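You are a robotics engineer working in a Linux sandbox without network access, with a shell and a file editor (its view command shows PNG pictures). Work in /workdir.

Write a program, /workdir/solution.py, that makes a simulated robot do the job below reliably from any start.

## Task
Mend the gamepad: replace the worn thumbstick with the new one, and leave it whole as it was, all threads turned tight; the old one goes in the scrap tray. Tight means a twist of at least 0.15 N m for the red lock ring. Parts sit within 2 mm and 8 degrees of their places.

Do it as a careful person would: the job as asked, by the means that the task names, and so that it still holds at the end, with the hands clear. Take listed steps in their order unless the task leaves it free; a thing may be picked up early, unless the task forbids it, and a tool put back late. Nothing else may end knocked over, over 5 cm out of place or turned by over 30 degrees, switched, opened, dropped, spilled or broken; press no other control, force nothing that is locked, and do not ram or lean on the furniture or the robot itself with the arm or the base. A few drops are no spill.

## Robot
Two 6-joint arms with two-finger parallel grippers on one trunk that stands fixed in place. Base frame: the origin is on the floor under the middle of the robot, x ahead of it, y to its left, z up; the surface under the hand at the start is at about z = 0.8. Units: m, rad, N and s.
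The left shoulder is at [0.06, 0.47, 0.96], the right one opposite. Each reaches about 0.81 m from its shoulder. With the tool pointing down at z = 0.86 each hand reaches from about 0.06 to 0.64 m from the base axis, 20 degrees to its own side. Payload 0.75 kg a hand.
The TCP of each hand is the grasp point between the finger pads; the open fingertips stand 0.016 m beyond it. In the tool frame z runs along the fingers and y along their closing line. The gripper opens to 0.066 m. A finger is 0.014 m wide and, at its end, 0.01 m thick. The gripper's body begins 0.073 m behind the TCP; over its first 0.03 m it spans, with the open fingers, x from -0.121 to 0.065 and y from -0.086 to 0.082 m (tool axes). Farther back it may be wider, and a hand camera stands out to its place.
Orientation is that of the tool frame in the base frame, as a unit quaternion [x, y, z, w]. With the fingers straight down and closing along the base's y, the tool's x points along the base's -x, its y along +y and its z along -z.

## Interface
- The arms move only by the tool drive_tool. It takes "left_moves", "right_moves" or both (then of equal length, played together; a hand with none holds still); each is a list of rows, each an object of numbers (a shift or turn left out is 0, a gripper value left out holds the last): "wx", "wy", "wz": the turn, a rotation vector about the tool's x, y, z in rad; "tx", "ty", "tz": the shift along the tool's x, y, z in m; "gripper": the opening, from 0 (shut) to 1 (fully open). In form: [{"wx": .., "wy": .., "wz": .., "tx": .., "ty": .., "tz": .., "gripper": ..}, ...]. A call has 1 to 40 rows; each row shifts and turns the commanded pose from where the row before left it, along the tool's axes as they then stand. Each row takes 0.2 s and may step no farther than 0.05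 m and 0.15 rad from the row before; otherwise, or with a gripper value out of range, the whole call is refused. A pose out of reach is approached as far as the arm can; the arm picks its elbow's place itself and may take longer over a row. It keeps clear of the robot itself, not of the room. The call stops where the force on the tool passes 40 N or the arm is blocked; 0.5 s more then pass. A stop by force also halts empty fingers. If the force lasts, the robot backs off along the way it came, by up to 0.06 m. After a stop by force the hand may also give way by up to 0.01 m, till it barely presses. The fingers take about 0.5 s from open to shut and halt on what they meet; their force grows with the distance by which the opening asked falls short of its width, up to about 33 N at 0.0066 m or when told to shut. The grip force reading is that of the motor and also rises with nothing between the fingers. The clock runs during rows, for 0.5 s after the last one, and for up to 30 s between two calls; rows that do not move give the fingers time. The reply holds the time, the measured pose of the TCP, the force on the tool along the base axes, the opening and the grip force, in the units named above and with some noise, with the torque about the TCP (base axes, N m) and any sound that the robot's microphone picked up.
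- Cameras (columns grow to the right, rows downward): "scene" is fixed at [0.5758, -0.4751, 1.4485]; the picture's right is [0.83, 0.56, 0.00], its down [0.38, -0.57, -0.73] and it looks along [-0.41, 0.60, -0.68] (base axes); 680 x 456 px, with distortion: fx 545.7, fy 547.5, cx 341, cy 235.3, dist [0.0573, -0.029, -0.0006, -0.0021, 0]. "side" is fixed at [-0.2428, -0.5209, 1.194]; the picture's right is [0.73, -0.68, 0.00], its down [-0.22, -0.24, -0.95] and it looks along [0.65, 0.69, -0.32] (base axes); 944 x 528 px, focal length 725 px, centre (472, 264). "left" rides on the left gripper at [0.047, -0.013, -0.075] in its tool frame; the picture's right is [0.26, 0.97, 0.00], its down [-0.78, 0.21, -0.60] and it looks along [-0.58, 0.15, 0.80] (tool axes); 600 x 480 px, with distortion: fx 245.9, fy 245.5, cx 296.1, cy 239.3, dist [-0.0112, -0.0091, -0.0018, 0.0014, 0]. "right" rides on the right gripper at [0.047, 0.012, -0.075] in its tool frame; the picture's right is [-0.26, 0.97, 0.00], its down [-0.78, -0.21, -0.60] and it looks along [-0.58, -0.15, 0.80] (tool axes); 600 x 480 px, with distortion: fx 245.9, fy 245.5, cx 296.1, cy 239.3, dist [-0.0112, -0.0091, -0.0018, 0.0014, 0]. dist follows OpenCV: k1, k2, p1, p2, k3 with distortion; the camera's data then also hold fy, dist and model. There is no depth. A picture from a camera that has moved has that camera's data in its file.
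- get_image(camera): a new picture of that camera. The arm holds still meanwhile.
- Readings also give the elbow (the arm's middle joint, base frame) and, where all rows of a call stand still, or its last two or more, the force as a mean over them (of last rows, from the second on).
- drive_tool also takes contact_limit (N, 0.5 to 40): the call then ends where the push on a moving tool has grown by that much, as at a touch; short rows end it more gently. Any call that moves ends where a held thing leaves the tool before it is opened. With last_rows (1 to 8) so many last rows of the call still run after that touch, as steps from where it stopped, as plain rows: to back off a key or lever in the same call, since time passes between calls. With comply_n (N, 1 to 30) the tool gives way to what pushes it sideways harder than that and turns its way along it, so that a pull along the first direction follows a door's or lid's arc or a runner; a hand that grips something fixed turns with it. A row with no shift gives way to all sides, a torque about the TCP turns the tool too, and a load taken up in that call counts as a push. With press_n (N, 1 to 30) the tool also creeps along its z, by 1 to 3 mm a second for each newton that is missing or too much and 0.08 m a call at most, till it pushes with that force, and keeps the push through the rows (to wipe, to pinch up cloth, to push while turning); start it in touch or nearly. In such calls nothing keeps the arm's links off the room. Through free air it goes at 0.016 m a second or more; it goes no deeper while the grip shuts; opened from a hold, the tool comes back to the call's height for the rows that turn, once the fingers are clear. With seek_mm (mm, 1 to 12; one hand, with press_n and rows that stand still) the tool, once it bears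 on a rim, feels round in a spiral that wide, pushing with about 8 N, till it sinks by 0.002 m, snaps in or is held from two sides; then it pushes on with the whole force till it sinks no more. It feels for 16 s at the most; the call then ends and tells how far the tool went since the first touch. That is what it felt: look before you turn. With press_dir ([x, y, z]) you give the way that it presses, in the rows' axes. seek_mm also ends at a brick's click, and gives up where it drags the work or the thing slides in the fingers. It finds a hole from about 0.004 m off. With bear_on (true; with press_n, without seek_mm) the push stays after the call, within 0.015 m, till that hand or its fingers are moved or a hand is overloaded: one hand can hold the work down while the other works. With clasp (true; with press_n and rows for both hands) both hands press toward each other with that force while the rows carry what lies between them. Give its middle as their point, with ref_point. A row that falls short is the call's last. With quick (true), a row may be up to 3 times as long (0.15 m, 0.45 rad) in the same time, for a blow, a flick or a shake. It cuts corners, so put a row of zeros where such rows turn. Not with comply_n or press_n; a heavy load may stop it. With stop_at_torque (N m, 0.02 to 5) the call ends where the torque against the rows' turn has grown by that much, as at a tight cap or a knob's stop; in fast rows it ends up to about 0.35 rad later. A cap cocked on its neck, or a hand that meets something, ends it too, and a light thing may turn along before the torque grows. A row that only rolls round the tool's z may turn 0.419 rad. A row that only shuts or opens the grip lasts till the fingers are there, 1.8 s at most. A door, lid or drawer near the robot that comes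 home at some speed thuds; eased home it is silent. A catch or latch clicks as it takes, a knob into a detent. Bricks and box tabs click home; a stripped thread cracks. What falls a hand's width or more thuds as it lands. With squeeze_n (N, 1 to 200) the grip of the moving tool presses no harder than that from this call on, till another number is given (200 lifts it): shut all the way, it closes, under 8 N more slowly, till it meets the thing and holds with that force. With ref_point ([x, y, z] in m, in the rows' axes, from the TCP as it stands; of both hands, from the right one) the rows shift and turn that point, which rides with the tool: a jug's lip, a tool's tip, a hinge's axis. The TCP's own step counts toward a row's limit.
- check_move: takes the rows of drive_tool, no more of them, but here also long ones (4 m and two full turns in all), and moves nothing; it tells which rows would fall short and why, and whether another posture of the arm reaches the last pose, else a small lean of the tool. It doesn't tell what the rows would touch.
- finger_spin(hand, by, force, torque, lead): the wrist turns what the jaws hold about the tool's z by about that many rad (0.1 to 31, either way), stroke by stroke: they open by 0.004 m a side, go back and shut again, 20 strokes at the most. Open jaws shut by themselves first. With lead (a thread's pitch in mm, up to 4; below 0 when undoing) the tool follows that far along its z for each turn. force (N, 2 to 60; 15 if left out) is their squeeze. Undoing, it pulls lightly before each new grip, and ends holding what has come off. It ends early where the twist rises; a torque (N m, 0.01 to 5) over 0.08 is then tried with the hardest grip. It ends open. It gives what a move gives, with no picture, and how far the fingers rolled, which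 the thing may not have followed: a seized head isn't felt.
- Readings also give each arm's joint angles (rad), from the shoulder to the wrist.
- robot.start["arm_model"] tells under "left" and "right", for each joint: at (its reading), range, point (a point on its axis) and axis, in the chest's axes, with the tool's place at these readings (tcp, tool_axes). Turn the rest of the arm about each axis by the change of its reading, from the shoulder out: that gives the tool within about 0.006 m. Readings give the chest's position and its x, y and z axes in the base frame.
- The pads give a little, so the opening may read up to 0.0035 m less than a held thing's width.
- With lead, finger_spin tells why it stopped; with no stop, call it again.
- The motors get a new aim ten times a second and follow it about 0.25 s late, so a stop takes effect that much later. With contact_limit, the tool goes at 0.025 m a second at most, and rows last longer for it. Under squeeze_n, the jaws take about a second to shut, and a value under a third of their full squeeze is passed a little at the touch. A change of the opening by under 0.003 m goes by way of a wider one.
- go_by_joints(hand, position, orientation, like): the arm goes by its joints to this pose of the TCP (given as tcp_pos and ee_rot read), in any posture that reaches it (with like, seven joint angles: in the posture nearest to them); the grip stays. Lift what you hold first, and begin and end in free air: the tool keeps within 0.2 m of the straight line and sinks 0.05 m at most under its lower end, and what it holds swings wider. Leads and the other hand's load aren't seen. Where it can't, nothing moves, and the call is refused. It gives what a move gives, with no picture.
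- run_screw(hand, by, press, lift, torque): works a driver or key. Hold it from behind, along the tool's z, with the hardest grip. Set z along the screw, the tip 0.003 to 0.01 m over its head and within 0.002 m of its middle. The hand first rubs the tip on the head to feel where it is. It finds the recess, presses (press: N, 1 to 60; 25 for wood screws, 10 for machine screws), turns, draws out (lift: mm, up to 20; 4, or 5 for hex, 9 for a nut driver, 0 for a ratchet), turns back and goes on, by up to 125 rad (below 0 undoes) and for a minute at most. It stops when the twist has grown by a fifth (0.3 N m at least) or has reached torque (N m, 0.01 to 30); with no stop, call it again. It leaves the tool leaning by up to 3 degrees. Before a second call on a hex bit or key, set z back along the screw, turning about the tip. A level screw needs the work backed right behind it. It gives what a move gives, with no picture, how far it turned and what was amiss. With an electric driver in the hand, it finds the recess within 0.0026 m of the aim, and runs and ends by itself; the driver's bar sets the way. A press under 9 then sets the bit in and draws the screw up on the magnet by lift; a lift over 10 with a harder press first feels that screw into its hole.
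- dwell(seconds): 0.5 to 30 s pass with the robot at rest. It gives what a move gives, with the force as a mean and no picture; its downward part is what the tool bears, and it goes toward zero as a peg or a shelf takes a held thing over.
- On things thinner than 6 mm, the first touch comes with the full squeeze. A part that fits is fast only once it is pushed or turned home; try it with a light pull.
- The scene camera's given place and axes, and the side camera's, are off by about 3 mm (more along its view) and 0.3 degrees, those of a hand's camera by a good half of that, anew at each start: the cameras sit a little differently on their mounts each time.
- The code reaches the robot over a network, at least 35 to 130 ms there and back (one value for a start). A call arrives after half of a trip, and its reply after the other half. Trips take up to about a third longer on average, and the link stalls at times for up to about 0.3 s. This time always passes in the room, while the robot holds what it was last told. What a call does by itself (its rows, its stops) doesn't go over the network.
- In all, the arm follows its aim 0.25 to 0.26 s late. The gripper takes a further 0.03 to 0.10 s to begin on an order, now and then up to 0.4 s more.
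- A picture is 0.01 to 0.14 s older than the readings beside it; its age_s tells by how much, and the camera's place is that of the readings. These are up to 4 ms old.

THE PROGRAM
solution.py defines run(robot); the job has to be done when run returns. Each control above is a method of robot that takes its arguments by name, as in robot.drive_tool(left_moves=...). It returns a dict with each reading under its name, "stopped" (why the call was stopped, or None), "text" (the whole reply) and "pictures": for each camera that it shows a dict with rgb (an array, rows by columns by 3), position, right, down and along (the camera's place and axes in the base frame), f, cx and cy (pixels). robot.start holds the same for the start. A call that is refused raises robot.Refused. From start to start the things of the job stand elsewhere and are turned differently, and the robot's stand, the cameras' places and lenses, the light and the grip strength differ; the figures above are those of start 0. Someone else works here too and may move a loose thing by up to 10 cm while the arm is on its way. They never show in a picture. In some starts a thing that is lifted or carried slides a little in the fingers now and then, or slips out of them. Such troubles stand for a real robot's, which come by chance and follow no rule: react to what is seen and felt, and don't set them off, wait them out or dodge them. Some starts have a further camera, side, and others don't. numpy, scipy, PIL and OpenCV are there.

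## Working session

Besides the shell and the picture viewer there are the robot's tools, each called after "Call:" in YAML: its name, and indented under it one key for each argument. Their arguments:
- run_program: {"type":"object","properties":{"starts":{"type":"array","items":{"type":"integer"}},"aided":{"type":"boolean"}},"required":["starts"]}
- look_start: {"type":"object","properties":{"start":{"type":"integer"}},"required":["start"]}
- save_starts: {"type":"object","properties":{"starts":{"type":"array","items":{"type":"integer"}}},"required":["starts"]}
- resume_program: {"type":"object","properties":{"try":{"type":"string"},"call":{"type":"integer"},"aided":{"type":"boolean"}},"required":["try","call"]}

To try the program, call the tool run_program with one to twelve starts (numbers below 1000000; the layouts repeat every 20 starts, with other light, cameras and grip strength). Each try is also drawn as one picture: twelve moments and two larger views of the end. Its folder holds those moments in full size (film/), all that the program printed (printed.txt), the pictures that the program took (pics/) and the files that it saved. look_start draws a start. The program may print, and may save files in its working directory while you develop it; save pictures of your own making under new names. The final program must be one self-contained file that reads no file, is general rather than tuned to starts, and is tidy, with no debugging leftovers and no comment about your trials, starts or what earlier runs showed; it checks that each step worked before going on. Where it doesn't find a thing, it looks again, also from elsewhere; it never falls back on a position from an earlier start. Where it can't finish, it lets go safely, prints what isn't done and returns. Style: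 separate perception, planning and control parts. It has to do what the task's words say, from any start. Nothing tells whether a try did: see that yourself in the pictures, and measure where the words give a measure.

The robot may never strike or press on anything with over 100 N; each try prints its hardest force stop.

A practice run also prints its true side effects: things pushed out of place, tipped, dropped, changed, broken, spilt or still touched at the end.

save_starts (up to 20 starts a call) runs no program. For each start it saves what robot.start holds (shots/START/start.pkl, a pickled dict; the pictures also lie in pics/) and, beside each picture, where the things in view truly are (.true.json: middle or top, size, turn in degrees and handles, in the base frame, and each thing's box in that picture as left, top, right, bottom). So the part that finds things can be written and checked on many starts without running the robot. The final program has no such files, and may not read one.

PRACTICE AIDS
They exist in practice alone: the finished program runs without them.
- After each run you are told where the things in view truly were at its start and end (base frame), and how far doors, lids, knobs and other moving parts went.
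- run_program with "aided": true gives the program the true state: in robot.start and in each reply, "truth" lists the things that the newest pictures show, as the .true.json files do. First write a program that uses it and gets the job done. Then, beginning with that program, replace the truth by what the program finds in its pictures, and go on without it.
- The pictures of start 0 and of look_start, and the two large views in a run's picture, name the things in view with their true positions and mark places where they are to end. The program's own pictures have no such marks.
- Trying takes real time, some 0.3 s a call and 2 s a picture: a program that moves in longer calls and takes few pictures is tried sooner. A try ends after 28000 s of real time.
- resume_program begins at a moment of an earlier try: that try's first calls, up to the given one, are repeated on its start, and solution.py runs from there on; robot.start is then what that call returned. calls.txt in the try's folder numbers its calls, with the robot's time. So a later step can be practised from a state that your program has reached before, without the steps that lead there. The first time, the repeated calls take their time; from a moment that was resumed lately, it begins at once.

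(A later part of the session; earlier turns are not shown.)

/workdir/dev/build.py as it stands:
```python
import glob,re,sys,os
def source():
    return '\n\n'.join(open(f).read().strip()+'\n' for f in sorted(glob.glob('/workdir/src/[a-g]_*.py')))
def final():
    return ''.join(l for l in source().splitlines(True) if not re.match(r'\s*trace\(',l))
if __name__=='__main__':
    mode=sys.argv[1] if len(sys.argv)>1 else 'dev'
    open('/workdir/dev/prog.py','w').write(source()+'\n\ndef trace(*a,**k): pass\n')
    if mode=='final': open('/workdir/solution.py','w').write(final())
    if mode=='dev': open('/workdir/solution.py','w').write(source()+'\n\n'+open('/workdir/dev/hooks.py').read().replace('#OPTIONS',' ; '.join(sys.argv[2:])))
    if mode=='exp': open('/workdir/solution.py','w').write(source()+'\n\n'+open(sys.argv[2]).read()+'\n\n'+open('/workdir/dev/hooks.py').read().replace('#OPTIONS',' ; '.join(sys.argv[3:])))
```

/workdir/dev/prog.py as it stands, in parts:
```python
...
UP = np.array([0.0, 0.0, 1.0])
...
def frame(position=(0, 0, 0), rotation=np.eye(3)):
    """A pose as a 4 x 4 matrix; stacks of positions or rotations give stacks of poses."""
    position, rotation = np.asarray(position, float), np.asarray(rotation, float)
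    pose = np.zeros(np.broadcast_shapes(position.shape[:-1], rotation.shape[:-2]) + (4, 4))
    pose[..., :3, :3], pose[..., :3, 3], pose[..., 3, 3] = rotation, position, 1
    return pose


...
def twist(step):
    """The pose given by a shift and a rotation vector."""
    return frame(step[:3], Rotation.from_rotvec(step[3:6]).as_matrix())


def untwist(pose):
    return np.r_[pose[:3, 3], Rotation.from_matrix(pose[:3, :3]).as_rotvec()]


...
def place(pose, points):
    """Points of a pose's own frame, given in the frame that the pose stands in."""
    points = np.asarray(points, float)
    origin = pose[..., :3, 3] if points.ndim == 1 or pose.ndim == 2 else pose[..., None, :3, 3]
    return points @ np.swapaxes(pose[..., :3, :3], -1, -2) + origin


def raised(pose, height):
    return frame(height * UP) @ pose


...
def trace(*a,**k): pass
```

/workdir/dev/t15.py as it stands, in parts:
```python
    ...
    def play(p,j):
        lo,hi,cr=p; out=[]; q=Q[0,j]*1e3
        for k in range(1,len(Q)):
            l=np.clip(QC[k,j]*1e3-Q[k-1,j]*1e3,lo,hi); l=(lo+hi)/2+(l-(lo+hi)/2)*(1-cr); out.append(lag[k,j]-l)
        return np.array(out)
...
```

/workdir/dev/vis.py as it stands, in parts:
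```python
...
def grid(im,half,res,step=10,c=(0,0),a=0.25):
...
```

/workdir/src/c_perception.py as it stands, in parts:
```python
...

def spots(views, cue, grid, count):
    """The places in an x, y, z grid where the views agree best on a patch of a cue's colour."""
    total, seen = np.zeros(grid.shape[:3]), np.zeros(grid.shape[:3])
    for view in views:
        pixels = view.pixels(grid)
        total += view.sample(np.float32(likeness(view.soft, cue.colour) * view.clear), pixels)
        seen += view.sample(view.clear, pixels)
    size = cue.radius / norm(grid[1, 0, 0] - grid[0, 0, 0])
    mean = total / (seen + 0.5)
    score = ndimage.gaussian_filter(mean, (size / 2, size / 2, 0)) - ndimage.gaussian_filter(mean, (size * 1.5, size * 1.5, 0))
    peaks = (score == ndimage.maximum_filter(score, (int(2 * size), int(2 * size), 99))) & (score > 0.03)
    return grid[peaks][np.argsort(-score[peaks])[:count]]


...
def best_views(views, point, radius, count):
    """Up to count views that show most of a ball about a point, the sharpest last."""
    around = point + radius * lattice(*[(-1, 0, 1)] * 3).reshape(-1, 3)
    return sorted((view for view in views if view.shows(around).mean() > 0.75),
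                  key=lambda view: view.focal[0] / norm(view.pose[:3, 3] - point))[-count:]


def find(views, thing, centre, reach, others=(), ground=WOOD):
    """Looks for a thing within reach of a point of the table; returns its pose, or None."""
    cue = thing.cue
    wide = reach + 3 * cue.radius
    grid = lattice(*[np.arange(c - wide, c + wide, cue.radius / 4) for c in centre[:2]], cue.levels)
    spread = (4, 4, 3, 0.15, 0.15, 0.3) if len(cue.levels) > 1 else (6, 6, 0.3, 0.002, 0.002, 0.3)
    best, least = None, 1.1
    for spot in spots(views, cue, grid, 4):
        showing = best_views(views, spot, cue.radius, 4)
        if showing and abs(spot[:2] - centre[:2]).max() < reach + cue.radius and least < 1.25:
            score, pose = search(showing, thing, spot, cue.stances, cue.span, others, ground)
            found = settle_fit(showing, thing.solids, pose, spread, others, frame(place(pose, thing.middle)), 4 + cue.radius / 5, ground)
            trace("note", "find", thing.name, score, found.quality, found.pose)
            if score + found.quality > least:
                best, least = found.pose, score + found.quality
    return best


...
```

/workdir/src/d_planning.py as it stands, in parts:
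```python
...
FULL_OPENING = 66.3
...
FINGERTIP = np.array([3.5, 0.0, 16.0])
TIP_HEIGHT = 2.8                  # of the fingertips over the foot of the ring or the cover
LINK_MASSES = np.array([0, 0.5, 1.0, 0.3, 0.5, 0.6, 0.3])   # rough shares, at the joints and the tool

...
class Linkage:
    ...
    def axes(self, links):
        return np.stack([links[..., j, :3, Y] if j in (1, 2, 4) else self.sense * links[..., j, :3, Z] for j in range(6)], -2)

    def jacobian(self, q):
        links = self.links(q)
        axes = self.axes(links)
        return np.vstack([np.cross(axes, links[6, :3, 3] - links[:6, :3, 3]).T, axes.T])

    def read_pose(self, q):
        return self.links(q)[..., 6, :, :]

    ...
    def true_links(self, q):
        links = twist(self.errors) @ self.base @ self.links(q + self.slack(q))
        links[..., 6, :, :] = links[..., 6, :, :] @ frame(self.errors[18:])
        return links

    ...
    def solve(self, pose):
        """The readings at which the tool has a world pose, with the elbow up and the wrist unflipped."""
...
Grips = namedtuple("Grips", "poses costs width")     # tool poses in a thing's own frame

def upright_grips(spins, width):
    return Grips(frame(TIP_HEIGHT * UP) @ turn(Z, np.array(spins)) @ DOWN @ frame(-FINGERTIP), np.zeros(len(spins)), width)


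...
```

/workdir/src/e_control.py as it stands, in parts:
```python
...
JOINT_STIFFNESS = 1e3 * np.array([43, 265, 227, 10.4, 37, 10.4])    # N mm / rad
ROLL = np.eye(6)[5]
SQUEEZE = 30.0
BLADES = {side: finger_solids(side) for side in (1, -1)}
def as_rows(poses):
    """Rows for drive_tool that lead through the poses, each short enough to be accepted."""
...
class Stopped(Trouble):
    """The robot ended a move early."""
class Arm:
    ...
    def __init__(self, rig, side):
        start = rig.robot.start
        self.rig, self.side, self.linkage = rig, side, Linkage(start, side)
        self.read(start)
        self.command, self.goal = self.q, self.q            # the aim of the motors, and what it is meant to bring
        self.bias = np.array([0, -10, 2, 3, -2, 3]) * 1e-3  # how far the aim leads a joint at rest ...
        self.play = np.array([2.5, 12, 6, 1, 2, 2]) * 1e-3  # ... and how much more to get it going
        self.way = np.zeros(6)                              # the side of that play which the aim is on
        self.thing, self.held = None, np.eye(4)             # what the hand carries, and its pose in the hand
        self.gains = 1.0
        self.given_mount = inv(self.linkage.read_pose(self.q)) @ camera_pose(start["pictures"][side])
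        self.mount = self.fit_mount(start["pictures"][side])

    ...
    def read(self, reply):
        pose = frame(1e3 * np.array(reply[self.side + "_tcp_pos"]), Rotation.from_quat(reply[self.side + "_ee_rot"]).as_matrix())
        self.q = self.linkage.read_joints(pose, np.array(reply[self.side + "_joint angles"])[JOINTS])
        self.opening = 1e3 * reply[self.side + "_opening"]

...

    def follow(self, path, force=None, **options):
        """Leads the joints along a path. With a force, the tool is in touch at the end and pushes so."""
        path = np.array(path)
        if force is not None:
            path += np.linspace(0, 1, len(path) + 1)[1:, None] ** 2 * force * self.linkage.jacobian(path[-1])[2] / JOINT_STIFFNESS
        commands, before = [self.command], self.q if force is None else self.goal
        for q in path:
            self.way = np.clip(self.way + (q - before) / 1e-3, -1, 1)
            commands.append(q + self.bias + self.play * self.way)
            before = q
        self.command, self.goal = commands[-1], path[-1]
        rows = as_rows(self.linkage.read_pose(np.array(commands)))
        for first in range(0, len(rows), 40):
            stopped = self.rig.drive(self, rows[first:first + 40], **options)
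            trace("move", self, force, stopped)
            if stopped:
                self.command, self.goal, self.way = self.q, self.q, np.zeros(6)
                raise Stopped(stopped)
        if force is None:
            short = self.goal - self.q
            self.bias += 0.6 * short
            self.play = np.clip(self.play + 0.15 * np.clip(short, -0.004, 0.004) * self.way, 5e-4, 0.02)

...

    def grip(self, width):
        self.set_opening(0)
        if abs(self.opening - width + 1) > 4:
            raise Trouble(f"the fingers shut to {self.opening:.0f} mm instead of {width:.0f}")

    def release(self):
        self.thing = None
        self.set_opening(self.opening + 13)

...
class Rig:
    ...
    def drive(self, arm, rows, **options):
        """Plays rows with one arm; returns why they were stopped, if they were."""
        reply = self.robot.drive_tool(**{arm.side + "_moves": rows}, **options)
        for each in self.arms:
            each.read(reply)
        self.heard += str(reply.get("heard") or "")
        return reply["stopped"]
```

```bash
cd /workdir; python - <<'E'
p='src/e_control.py'; s=open(p).read()
s=s.replace('''ROLL = np.eye(6)[5]
''','''LEADS = 1e-3 * np.array([[-2.5, -21, -6, -2, -6, -4], [3.5, 6, 11, 3, 2, 1]])   # of the aim over a joint moving either way
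FINE_JOINTS = np.array([1, 1, 0.1, 0.3, 1, 0])       # their shares in small moves; the elbow is too jerky
ROLL = np.eye(6)[5]
''')
old=s[s.index("        self.command, self.goal = self.q, self.q            #"):s.index("        self.thing, self.held = None")]
s=s.replace(old,"        self.command, self.leads = self.q, LEADS.copy()\n")
old=s[s.index("    def follow(self"):s.index("    def grip(self")]
new='''    def play(self, rows, **options):
        """Plays rows; returns why they were stopped, if they were."""
        stopped = self.rig.drive(self, rows, **options)
        if stopped and "commanded pose is now" in stopped:
            self.command = self.q
        return stopped

    def follow(self, path, force=None, **options):
        """Leads the joints along a path, running ahead of them by what their friction takes.

        In free air the aim comes to rest at the end. With a force (N, upward) it keeps pushing.
        """
        path = np.array(path)
        if force:
            path += np.linspace(0, 1, len(path) + 1)[1:, None] ** 2 * force * self.linkage.jacobian(path[-1])[2] / JOINT_STIFFNESS
        middle, half = self.leads.mean(0), np.ptp(self.leads, axis=0) / 2
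        commands, way = [self.command], np.zeros(6)
        for q, step in zip(path, np.diff(path, axis=0, prepend=[self.q])):
            way = np.clip(way + step / 2e-3, -1, 1)
            commands.append(q + middle + half * way)
        if force is None:
            commands += [commands[-1], path[-1] + middle]
        self.command = commands[-1]
        self.goal = path[-1]
        rows = as_rows(self.linkage.read_pose(np.array(commands)))
        for first in range(0, len(rows), 40):
            stopped = self.play(rows[first:first + 40], **options)
            trace("move", self, force, stopped)
            if stopped:
                raise Stopped(stopped)
        if force is None:
            self.leads += 0.4 * np.clip(path[-1] - self.q, -4e-3, 4e-3) * np.array([way < -0.6, way > 0.6])
            self.leads = np.clip(np.sort(self.leads, 0), LEADS - 0.015, LEADS + 0.015)

    def line(self, pose, force=None, pace=12.0):
        """Moves straight to a pose, by pace mm a row."""
        here = self.pose
        step = untwist(inv(here) @ pose)
        count = int(max(norm(step[:3]) / pace, norm(step[3:]) / 0.12)) + 1
        path = self.linkage.solve(np.array([here @ twist(step * (k + 1) / count) for k in range(count)]))
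        self.follow(np.unwrap(np.vstack([self.q, path]), axis=0)[1:], force)

    def miss(self, pose):
        """The way from the fingertips to where a pose puts them."""
        return place(pose, FINGERTIP) - place(self.pose, FINGERTIP)

    def nudge(self, shift, force=None):
        """Shifts the fingertips by a few millimetres, at the cost of a slight tilt."""
        links = self.linkage.true_links(self.q)
        slopes = np.cross(self.linkage.axes(links), place(links[6], FINGERTIP) - links[:6, :3, 3])
        shares = slopes * FINE_JOINTS[:, None]
        self.follow([self.q + shares @ np.linalg.solve(slopes.T @ shares + 500 * np.eye(3), shift)], force)

    def settle(self, pose, within=0.6, pace=12.0):
        """Moves straight to a pose in free air and corrects until the tool is there; height counts less."""
        for _ in range(7):
            miss = self.miss(pose)
            miss[2] *= abs(miss[2]) > within + 0.6
            if norm(miss) > 4.5 or norm(untwist(inv(pose) @ self.pose)[3:]) > 0.03:
                self.line(pose, pace=pace)
            elif norm(miss) > within:
                self.nudge(miss)
            else:
                break

    def steer(self, pose):
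        """Feels its way straight up or down to a pose in short steps; tells whether it got there."""
        way, stalls = np.sign(self.miss(pose)[2]), 0
        while way * self.miss(pose)[2] > 0.8 and stalls < 4:
            miss = self.miss(pose)
            self.nudge(np.clip(miss, -2.5, 2.5), force=way * stalls)
            stalls = stalls + 1 if way * (miss[2] - self.miss(pose)[2]) < 0.6 else 0
        self.follow([self.q], force=0)
        return stalls < 4

    def press(self, pose, force):
        """Comes down on something at a pose and raises the push step by step; ends early at a sound."""
        self.settle(raised(pose, 5))
        self.rig.heard = ""
        self.steer(raised(pose, -1))
        for push in np.r_[np.arange(4, force, 4), force, force]:
            if not self.rig.heard:
                self.line(raised(pose, -self.miss(pose)[2]), force=-push)

    def roll(self, angle, force=None, **options):
        """Turns the wrist alone; a positive angle is clockwise, seen from the wrist."""
        share = np.linspace(0, 1, int(abs(angle) / 0.14) + 2)[1:, None]
        self.follow(self.q + share * angle * self.linkage.sense * ROLL, force, **options)

    def wring(self, wanted):
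        """Turns on in small steps until the wrist lags by what a twist (N m) takes; returns the twist."""
        aim, sense = self.q, self.linkage.sense * ROLL
        for _ in range(12):
            aim = aim + 0.04 * sense
            self.follow([self.q + ((aim - self.q) @ sense) * sense], force=0)
            felt = (aim - self.q) @ sense * JOINT_STIFFNESS[5] / 1e3
            trace("note", "twist", felt)
            if felt > wanted:
                break
        self.follow([self.q])
        return felt

    def set_opening(self, width):
        if width == 0 or abs(width - self.opening) > 1.5:
            self.play([{"gripper": float(np.clip(width / FULL_OPENING, 0, 1))}, {"tz": 0.0}], squeeze_n=SQUEEZE)
            trace("move", self, 0, "")

'''
s=s.replace(old,new)
s=s.replace('''    def release(self):
        self.thing = None
        self.set_opening(self.opening + 13)''','''    def release(self, room=SPARE):
        self.thing = None
        self.set_opening(self.opening + room)''')
open(p,'w').write(s)

p='src/d_planning.py'; s=open(p).read()
s=s.replace('''TIP_HEIGHT = 2.8                  # of the fingertips over the foot of the ring or the cover
''','''SPARE = 13.0                      # how much wider than a thing the fingers are opened
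''')
s=s.replace('''def upright_grips(spins, width):
    return Grips(frame(TIP_HEIGHT * UP) @''','''def upright_grips(spins, width, tip_height):
    return Grips(frame(tip_height * UP) @''')
open(p,'w').write(s)

p='src/c_perception.py'; s=open(p).read()
s=s.replace('''def spots(views, cue, grid, count):
    """The places in an x, y, z grid where the views agree best on a patch of a cue's colour."""''','''def spots(views, cue, grid):
    """The places in an x, y, z grid where the views agree on a patch of a cue's colour, the best first."""''')
s=s.replace("return grid[peaks][np.argsort(-score[peaks])[:count]]","return grid[peaks][np.argsort(-score[peaks])]")
s=s.replace('''    best, least = None, 1.1
    for spot in spots(views, cue, grid, 4):
        showing = best_views(views, spot, cue.radius, 4)
        if showing and abs(spot[:2] - centre[:2]).max() < reach + cue.radius and least < 1.25:''','''    best, least = None, 1.1
    for spot in [spot for spot in spots(views, cue, grid) if abs(spot[:2] - centre[:2]).max() < reach + cue.radius][:5]:
        showing = best_views(views, spot, cue.radius, 4)
        if showing and least < 1.25:''')
open(p,'w').write(s)
E
```

```text
(no output)
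```

```bash
cd /workdir; wc -l src/*.py dev/hooks.py dev/build.py dev/dv.py; cat src/a_geometry.py; cat src/b_shapes.py
```

```text
   97 src/a_geometry.py
  187 src/b_shapes.py
  293 src/c_perception.py
  220 src/d_planning.py
  281 src/e_control.py
  474 src/f_job.py
   76 dev/hooks.py
   11 dev/build.py
   25 dev/dv.py
 1664 total
"""Replaces the worn thumbstick of a gamepad.

The file has five parts: geometry, the shapes of the things, perception, planning and
control, followed by the job itself. Lengths are in mm and angles in rad. The world frame
lies on the table under the middle of the gamepad's cover, with y toward the thumbstick.
"""
from collections import namedtuple
from itertools import product

import cv2
import numpy as np
from numpy.linalg import inv, norm
from scipy import ndimage
from scipy.optimize import least_squares
from scipy.spatial import ConvexHull, cKDTree
from scipy.spatial.transform import Rotation


class Trouble(Exception):
    """A step did not go as planned; the text says what was seen or felt."""


# ======================================================================================
# Geometry
# ======================================================================================

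X, Y, Z = 0, 1, 2
UP = np.array([0.0, 0.0, 1.0])
DEG = np.pi / 180


def frame(position=(0, 0, 0), rotation=np.eye(3)):
    """A pose as a 4 x 4 matrix; stacks of positions or rotations give stacks of poses."""
    position, rotation = np.asarray(position, float), np.asarray(rotation, float)
    pose = np.zeros(np.broadcast_shapes(position.shape[:-1], rotation.shape[:-2]) + (4, 4))
    pose[..., :3, :3], pose[..., :3, 3], pose[..., 3, 3] = rotation, position, 1
    return pose


def turn(axis, angle):
    """A turn about one coordinate axis."""
    pose = frame(np.zeros(np.shape(angle) + (3,)))
    i, j = (axis + 1) % 3, (axis + 2) % 3
    pose[..., i, i] = pose[..., j, j] = np.cos(angle)
    pose[..., j, i], pose[..., i, j] = np.sin(angle), -np.sin(angle)
    return pose


def twist(step):
    """The pose given by a shift and a rotation vector."""
    return frame(step[:3], Rotation.from_rotvec(step[3:6]).as_matrix())


def untwist(pose):
    return np.r_[pose[:3, 3], Rotation.from_matrix(pose[:3, :3]).as_rotvec()]


def from_axes(position_m, axes):
    """A pose from a position in metres and three rounded axes."""
    return frame(1e3 * np.array(position_m), Rotation.from_matrix(np.transpose(axes)).as_matrix())


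def place(pose, points):
    """Points of a pose's own frame, given in the frame that the pose stands in."""
    points = np.asarray(points, float)
    origin = pose[..., :3, 3] if points.ndim == 1 or pose.ndim == 2 else pose[..., None, :3, 3]
    return points @ np.swapaxes(pose[..., :3, :3], -1, -2) + origin


def raised(pose, height):
    return frame(height * UP) @ pose


def backed(pose, distance):
    """A tool pose drawn back along its fingers."""
    return pose @ frame(-distance * UP)


def heading(pose):
    return np.arctan2(pose[..., 1, 0], pose[..., 0, 0])


def slant(pose):
    """The angle between a pose's z and straight up."""
    return np.arccos(np.clip(pose[..., 2, 2], -1, 1))


def wrapped(angle, period=2 * np.pi):
    return (angle + period / 2) % period - period / 2


def lattice(*axes):
    return np.stack(np.meshgrid(*axes, indexing="ij"), -1)


def circle(count):
    return np.arange(count) * 2 * np.pi / count
# ======================================================================================
# Shapes of the things
# ======================================================================================

WOOD, WHITE, DARK, BLACK = (175, 150, 115), (205, 205, 200), (52, 52, 55), (30, 28, 28)
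RED, ORANGE, PINK = (190, 35, 30), (215, 90, 45), (220, 145, 150)
GREEN, BLUE, GREY, METAL = (25, 110, 60), (30, 90, 175), (135, 130, 120), (165, 155, 135)
UNKNOWN = (np.nan,) * 3

PAD_TOP = 31.1            # the shell, on which the cover sits
WELL = (0.0, 26.0)        # the axis of the thumbstick's well
WELL_RIM = 35.85
STICK_SEAT, RING_SEAT = 16.0, 31.4
STICK_HEIGHT, RING_HEIGHT, COVER_HEIGHT = 40.0, 8.2, 10.9
RING_RADIUS, COVER_RADIUS, CAP_RADIUS = 22.3, 25.84, 9.42
THREAD_PITCH = 1.5
SHEET = 2.0               # the top plates of the ring and the cover
BLOCK_HEIGHT, TRAY_HEIGHT, TRAY_FLOOR = 12.0, 22.0, 4.0


def tone(rgb):
    """Brightness and two colour differences that change little with the shading."""
    rgb = np.asarray(rgb, np.float32)
    mean = rgb.mean(-1)
    gain = 170 / (mean + 40)
    return np.stack([1.7 * mean, gain * (rgb[..., 0] - rgb[..., 1]), gain * (rgb[..., 1] - rgb[..., 2])], -1)


def loft(centres, profile, count=32):
    """Circles of (radius, height) about (x, y) centres; a third number widens a centre's circles."""
    angles = circle(count) + np.pi / count
    rays = np.c_[np.cos(angles), np.sin(angles)] / np.cos(np.pi / count) ** (2 / 3)
    return np.vstack([np.c_[centre[:2] + rays * (radius + sum(centre[2:])), np.full(count, height)]
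                      for radius, height in profile for centre in centres])


def box(xs, ys, zs):
    return lattice(xs, ys, zs).reshape(-1, 3).astype(float)


class Solid:
    """A convex piece of a thing. Its weight is how far its outline is trusted in a picture."""

    def __init__(self, points, colour, weight=1.0, holes=()):
        self.points, self.rgb, self.colour, self.weight, self.holes = points, colour, tone(colour), weight, holes
        self.faces = np.unique(ConvexHull(points).equations.round(5), axis=0)
        self.sheet = points[:, 2].max() - np.array([0, SHEET])
        self.loops = [(points, 1)] + [(loft([(x, y)], [(radius, z)], 48), -1)
                                      for x, y, radius in holes for z in self.sheet]

    def shifted(self, offset):
        holes = [(x + offset[0], y + offset[1], radius) for x, y, radius in self.holes]
        return Solid(self.points + offset, self.rgb, self.weight, holes)

    def depth(self, eye, rays):
        """How far along each ray the solid is met; infinite for a miss."""
        gap, speed = -(self.faces[:, :3] @ eye + self.faces[:, 3]), rays @ self.faces[:, :3].T
        with np.errstate(divide="ignore", invalid="ignore"):
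            enter = np.where(speed < 0, gap / speed, 0).max(1)
            met = enter < np.where(speed > 0, gap / speed, np.inf).min(1)
            for x, y, radius in self.holes:
                off = [norm(eye[:2] + rays[:, :2] * (z - eye[2]) / rays[:, 2:] - (x, y), axis=1) for z in self.sheet]
                met &= np.maximum(*off) > radius
        return np.where(met, enter, np.inf)


def shell_solids():
    """The gamepad's white body with its keys and its trackball."""
    def half(centres, radius):
        edge = [(radius - 5.71 * (1 - np.cos(a)), PAD_TOP - 5.71 * (1 - np.sin(a))) for a in np.linspace(0, np.pi / 2, 5)]
        return [Solid(loft(centres, [(radius, 18.82)] + edge, 36), WHITE, 0.5),
                Solid(loft(centres, [(radius - 4, 5), (radius - 0.2, 10), (radius - 0.2, 18.82)], 24), DARK, 0)]

    solids = half(list(product((1.46, 22.36), (-48.05, 48.05))), 32.44)
    for side in (1, -1):
        solids += half([(-29.84, 62.9 * side), (0, 53.66 * side, 7.7)], 19.81)
        solids.append(Solid(box((38.73, 43.15), (8.74 * side, 17.2 * side), (PAD_TOP, 31.76)), DARK))
    for a, b in ((11.22, 3.53), (3.53, 11.22)):
        solids.append(Solid(box((30.95 - a, 30.95 + a), (56.93 - b, 56.93 + b), (PAD_TOP, 33.15)), DARK))
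    for angle, colour in zip(-circle(4), ((95, 45, 140), (190, 115, 70), (115, 125, 135), (190, 175, 130))):
        centre = (30.94 + 9.97 * np.cos(angle), -56.86 + 9.97 * np.sin(angle))
        solids.append(Solid(loft([centre], [(4.59, PAD_TOP), (4.59, 33.15), (4.0, 33.75)], 16), colour))
    ball = [(13.94 * np.cos(a), 33 + 13.94 * np.sin(a)) for a in np.linspace(0.1, 1.5, 8)]
    return solids + [Solid(loft([(0, -26)], ball, 24), WHITE, 0.3)]


def inner_solids():
    """What the cover hides: the threaded wall of the well, its floor and the trackball's retainer."""
    return [Solid(loft([WELL], [(18.0, PAD_TOP), (18.0, WELL_RIM)], 40), (70, 68, 70), 2),
            Solid(loft([WELL], [(15.6, WELL_RIM), (15.6, WELL_RIM + 0.02)], 40), (15, 80, 45)),
            Solid(loft([(0, -26)], [(22.9, PAD_TOP), (22.9, 32.7)], 40), DARK)]


def fixture_solids():
    """The plate and the pegs between which the gamepad lies loose."""
    pegs = [(-25.9, 89.1), (-25.9, -89.1), (22, 87.1), (22, -87.1), (-37.4, 0), (61.3, 16), (61.3, -16)]
    return [Solid(box((-59.75, 67.8), (-95.7, 95.7), (0, 4)), (70, 75, 85))] + \
        [Solid(loft([peg], [(5.9, 5), (5.9, 18)], 16), BLACK, 0.3) for peg in pegs]


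def cover_solids():
    body = loft([(0, 25.91), (0, -25.91)], [(COVER_RADIUS, 0), (COVER_RADIUS, COVER_HEIGHT)], 48)
    return [Solid(body, DARK, holes=[(0, 26, 12.8), (0, -26, 12.8)])]


def ring_solids():
    return [Solid(loft([(0, 0)], [(RING_RADIUS, 0), (RING_RADIUS, RING_HEIGHT)], 48), RED, holes=[(0, 0, 10.5)])]


def stick_solids(cap_colour):
    """From the foot up: plug (long along y), board, body, dome, stem and cap."""
    return [Solid(box((-1.89, 1.89), (-5.64, 5.64), (0, 7.5)), BLACK),
            Solid(box((-10.35, 10.35), (-10.35, 10.35), (7.5, 9.6)), GREEN),
            Solid(box((-10, 10), (-10, 10), (9.6, 21.4)), METAL, 0.5),
            Solid(loft([(0, 0)], [(9.76, 21.4), (9.76, 23.5), (3.6, 28.6)], 24), BLACK, 0.7),
            Solid(loft([(0, 0)], [(3.8, 28.6), (3.8, 33.3)], 12), BLACK, 0.5),
            Solid(loft([(0, 0)], [(CAP_RADIUS, 33.3), (CAP_RADIUS, 39.4), (8.7, STICK_HEIGHT)]), cap_colour)]


def tray_solids():
    return [Solid(loft(list(product((-28, 28), (-30.5, 30.5))), [(9, 0), (9, TRAY_HEIGHT)], 16), ORANGE)]


def block_solids():
    return [Solid(box((-25, 25), (-25, 25), (0, BLOCK_HEIGHT)), PINK)]


def card_solids():
    """The repair card: a board that leans back over its foot, and the props behind it."""
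    board = np.vstack([box((-49, -47), (-90, 90), (0,)), box((8, 10), (-90, 90), (101,))])
    props = np.vstack([box((-45, 49), (-65, 65), (0,)), box((0,), (-65, 65), (80,))])
    return [Solid(board, WHITE), Solid(box((-49, 49), (-90, 90), (0, 1.5)), WHITE), Solid(props, WHITE, 0)]


def finger_solids(side):
    """One finger in the tool frame with its pad at y = 0: the blade, and the root behind it."""
    blade = np.array([[8.44, 0.09, 16.21], [-1.29, -0.06, 15.81], [8.44, 1.75, 16.21], [-1.29, 1.6, 15.81],
                      [-23.02, 5.87, -45], [18.5, 1.7, -28], [17.27, 21.1, -28], [-13, 22, -28], [-23.02, 22, -45]])
    root = np.vstack([loft([(24, -45)], [(9, 0), (9, 23)], 12)[:, [0, 2, 1]], box((-27, 26), (-1, 25), (-75, -52)),
                      [[19.5, -0.5, -25], [18.3, 24, -25], [-17, -0.5, -28]]])
    return [Solid(blade * (1, side, 1), (25, 20, 15)), Solid(root * (1, side, 1), UNKNOWN, 0)]


# A thing is spotted by a patch of a colour and a radius about its point mark, which may lie at any of
# the levels. Stances are the ways in which it may be turned; span is how far off a spot may be.
Cue = namedtuple("Cue", "mark colour radius levels stances span")


class Thing:
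    """A thing's shape, how to look for it, where it was last seen and where it sits in the gamepad."""

    def __init__(self, name, solids, cue, seat=None):
        self.name, self.solids, self.cue = name, solids, cue
        self.points = np.vstack([solid.points for solid in solids])
        self.middle = (self.points.min(0) + self.points.max(0)) / 2
        self.seat = None if seat is None else frame(seat)
        self.pose, self.lost = np.eye(4), True

    @property
    def body(self):
        return self.solids, self.pose

    def seated_solids(self):
        return [solid.shifted(self.seat[:3, 3]) for solid in self.solids]


def make_stick(name, cap_colour, mark, colour):
    tipped = [turn(Z, way) @ turn(Y, tilt * DEG) for tilt in (25, 50, 70, 90) for way in circle(18)]
    cue = Cue(mark * UP, colour, 10, np.arange(9.0, 64, 6), [*turn(Z, circle(24)[:6]), *tipped], (8, 8, 8))
    return Thing(name, stick_solids(cap_colour), cue, (*WELL, STICK_SEAT))


def make_parts():
    """The cover, the lock ring, the worn stick and the new one."""
    cover = Cue(COVER_HEIGHT * UP, DARK, 26, [11, 15, 42], turn(Z, circle(24)[:12]), (32, 32, 0))
    ring = Cue(RING_HEIGHT * UP, RED, 22, [8, 12, 20, 40], [np.eye(4)], (12, 12, 4))
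    return (Thing("cover", cover_solids(), cover, PAD_TOP * UP), Thing("lock ring", ring_solids(), ring, (*WELL, RING_SEAT)),
            make_stick("worn thumbstick", GREY, 24, BLACK), make_stick("new thumbstick", BLUE, 37, BLUE))


def make_furniture(cover):
    """The closed gamepad on its plate, the scrap tray, the spare part's block and the repair card."""
    whole = shell_solids() + cover.seated_solids() + fixture_solids()[:1]
    return (Thing("gamepad", whole, Cue(0 * UP, WHITE, 60, [0], turn(Z, circle(18)), (200, 330, 0))),
            Thing("scrap tray", tray_solids(), Cue(12 * UP, ORANGE, 38, [12], turn(Z, circle(24)[:12]), (16, 16, 0))),
            Thing("block", block_solids(), Cue(12 * UP, PINK, 25, [12], turn(Z, circle(24)[:6]), (16, 16, 0))),
            Thing("repair card", card_solids(), Cue(np.array([-15, 0, 50]), WHITE, 50, [50], turn(Z, circle(24)), (56, 56, 0))))
```

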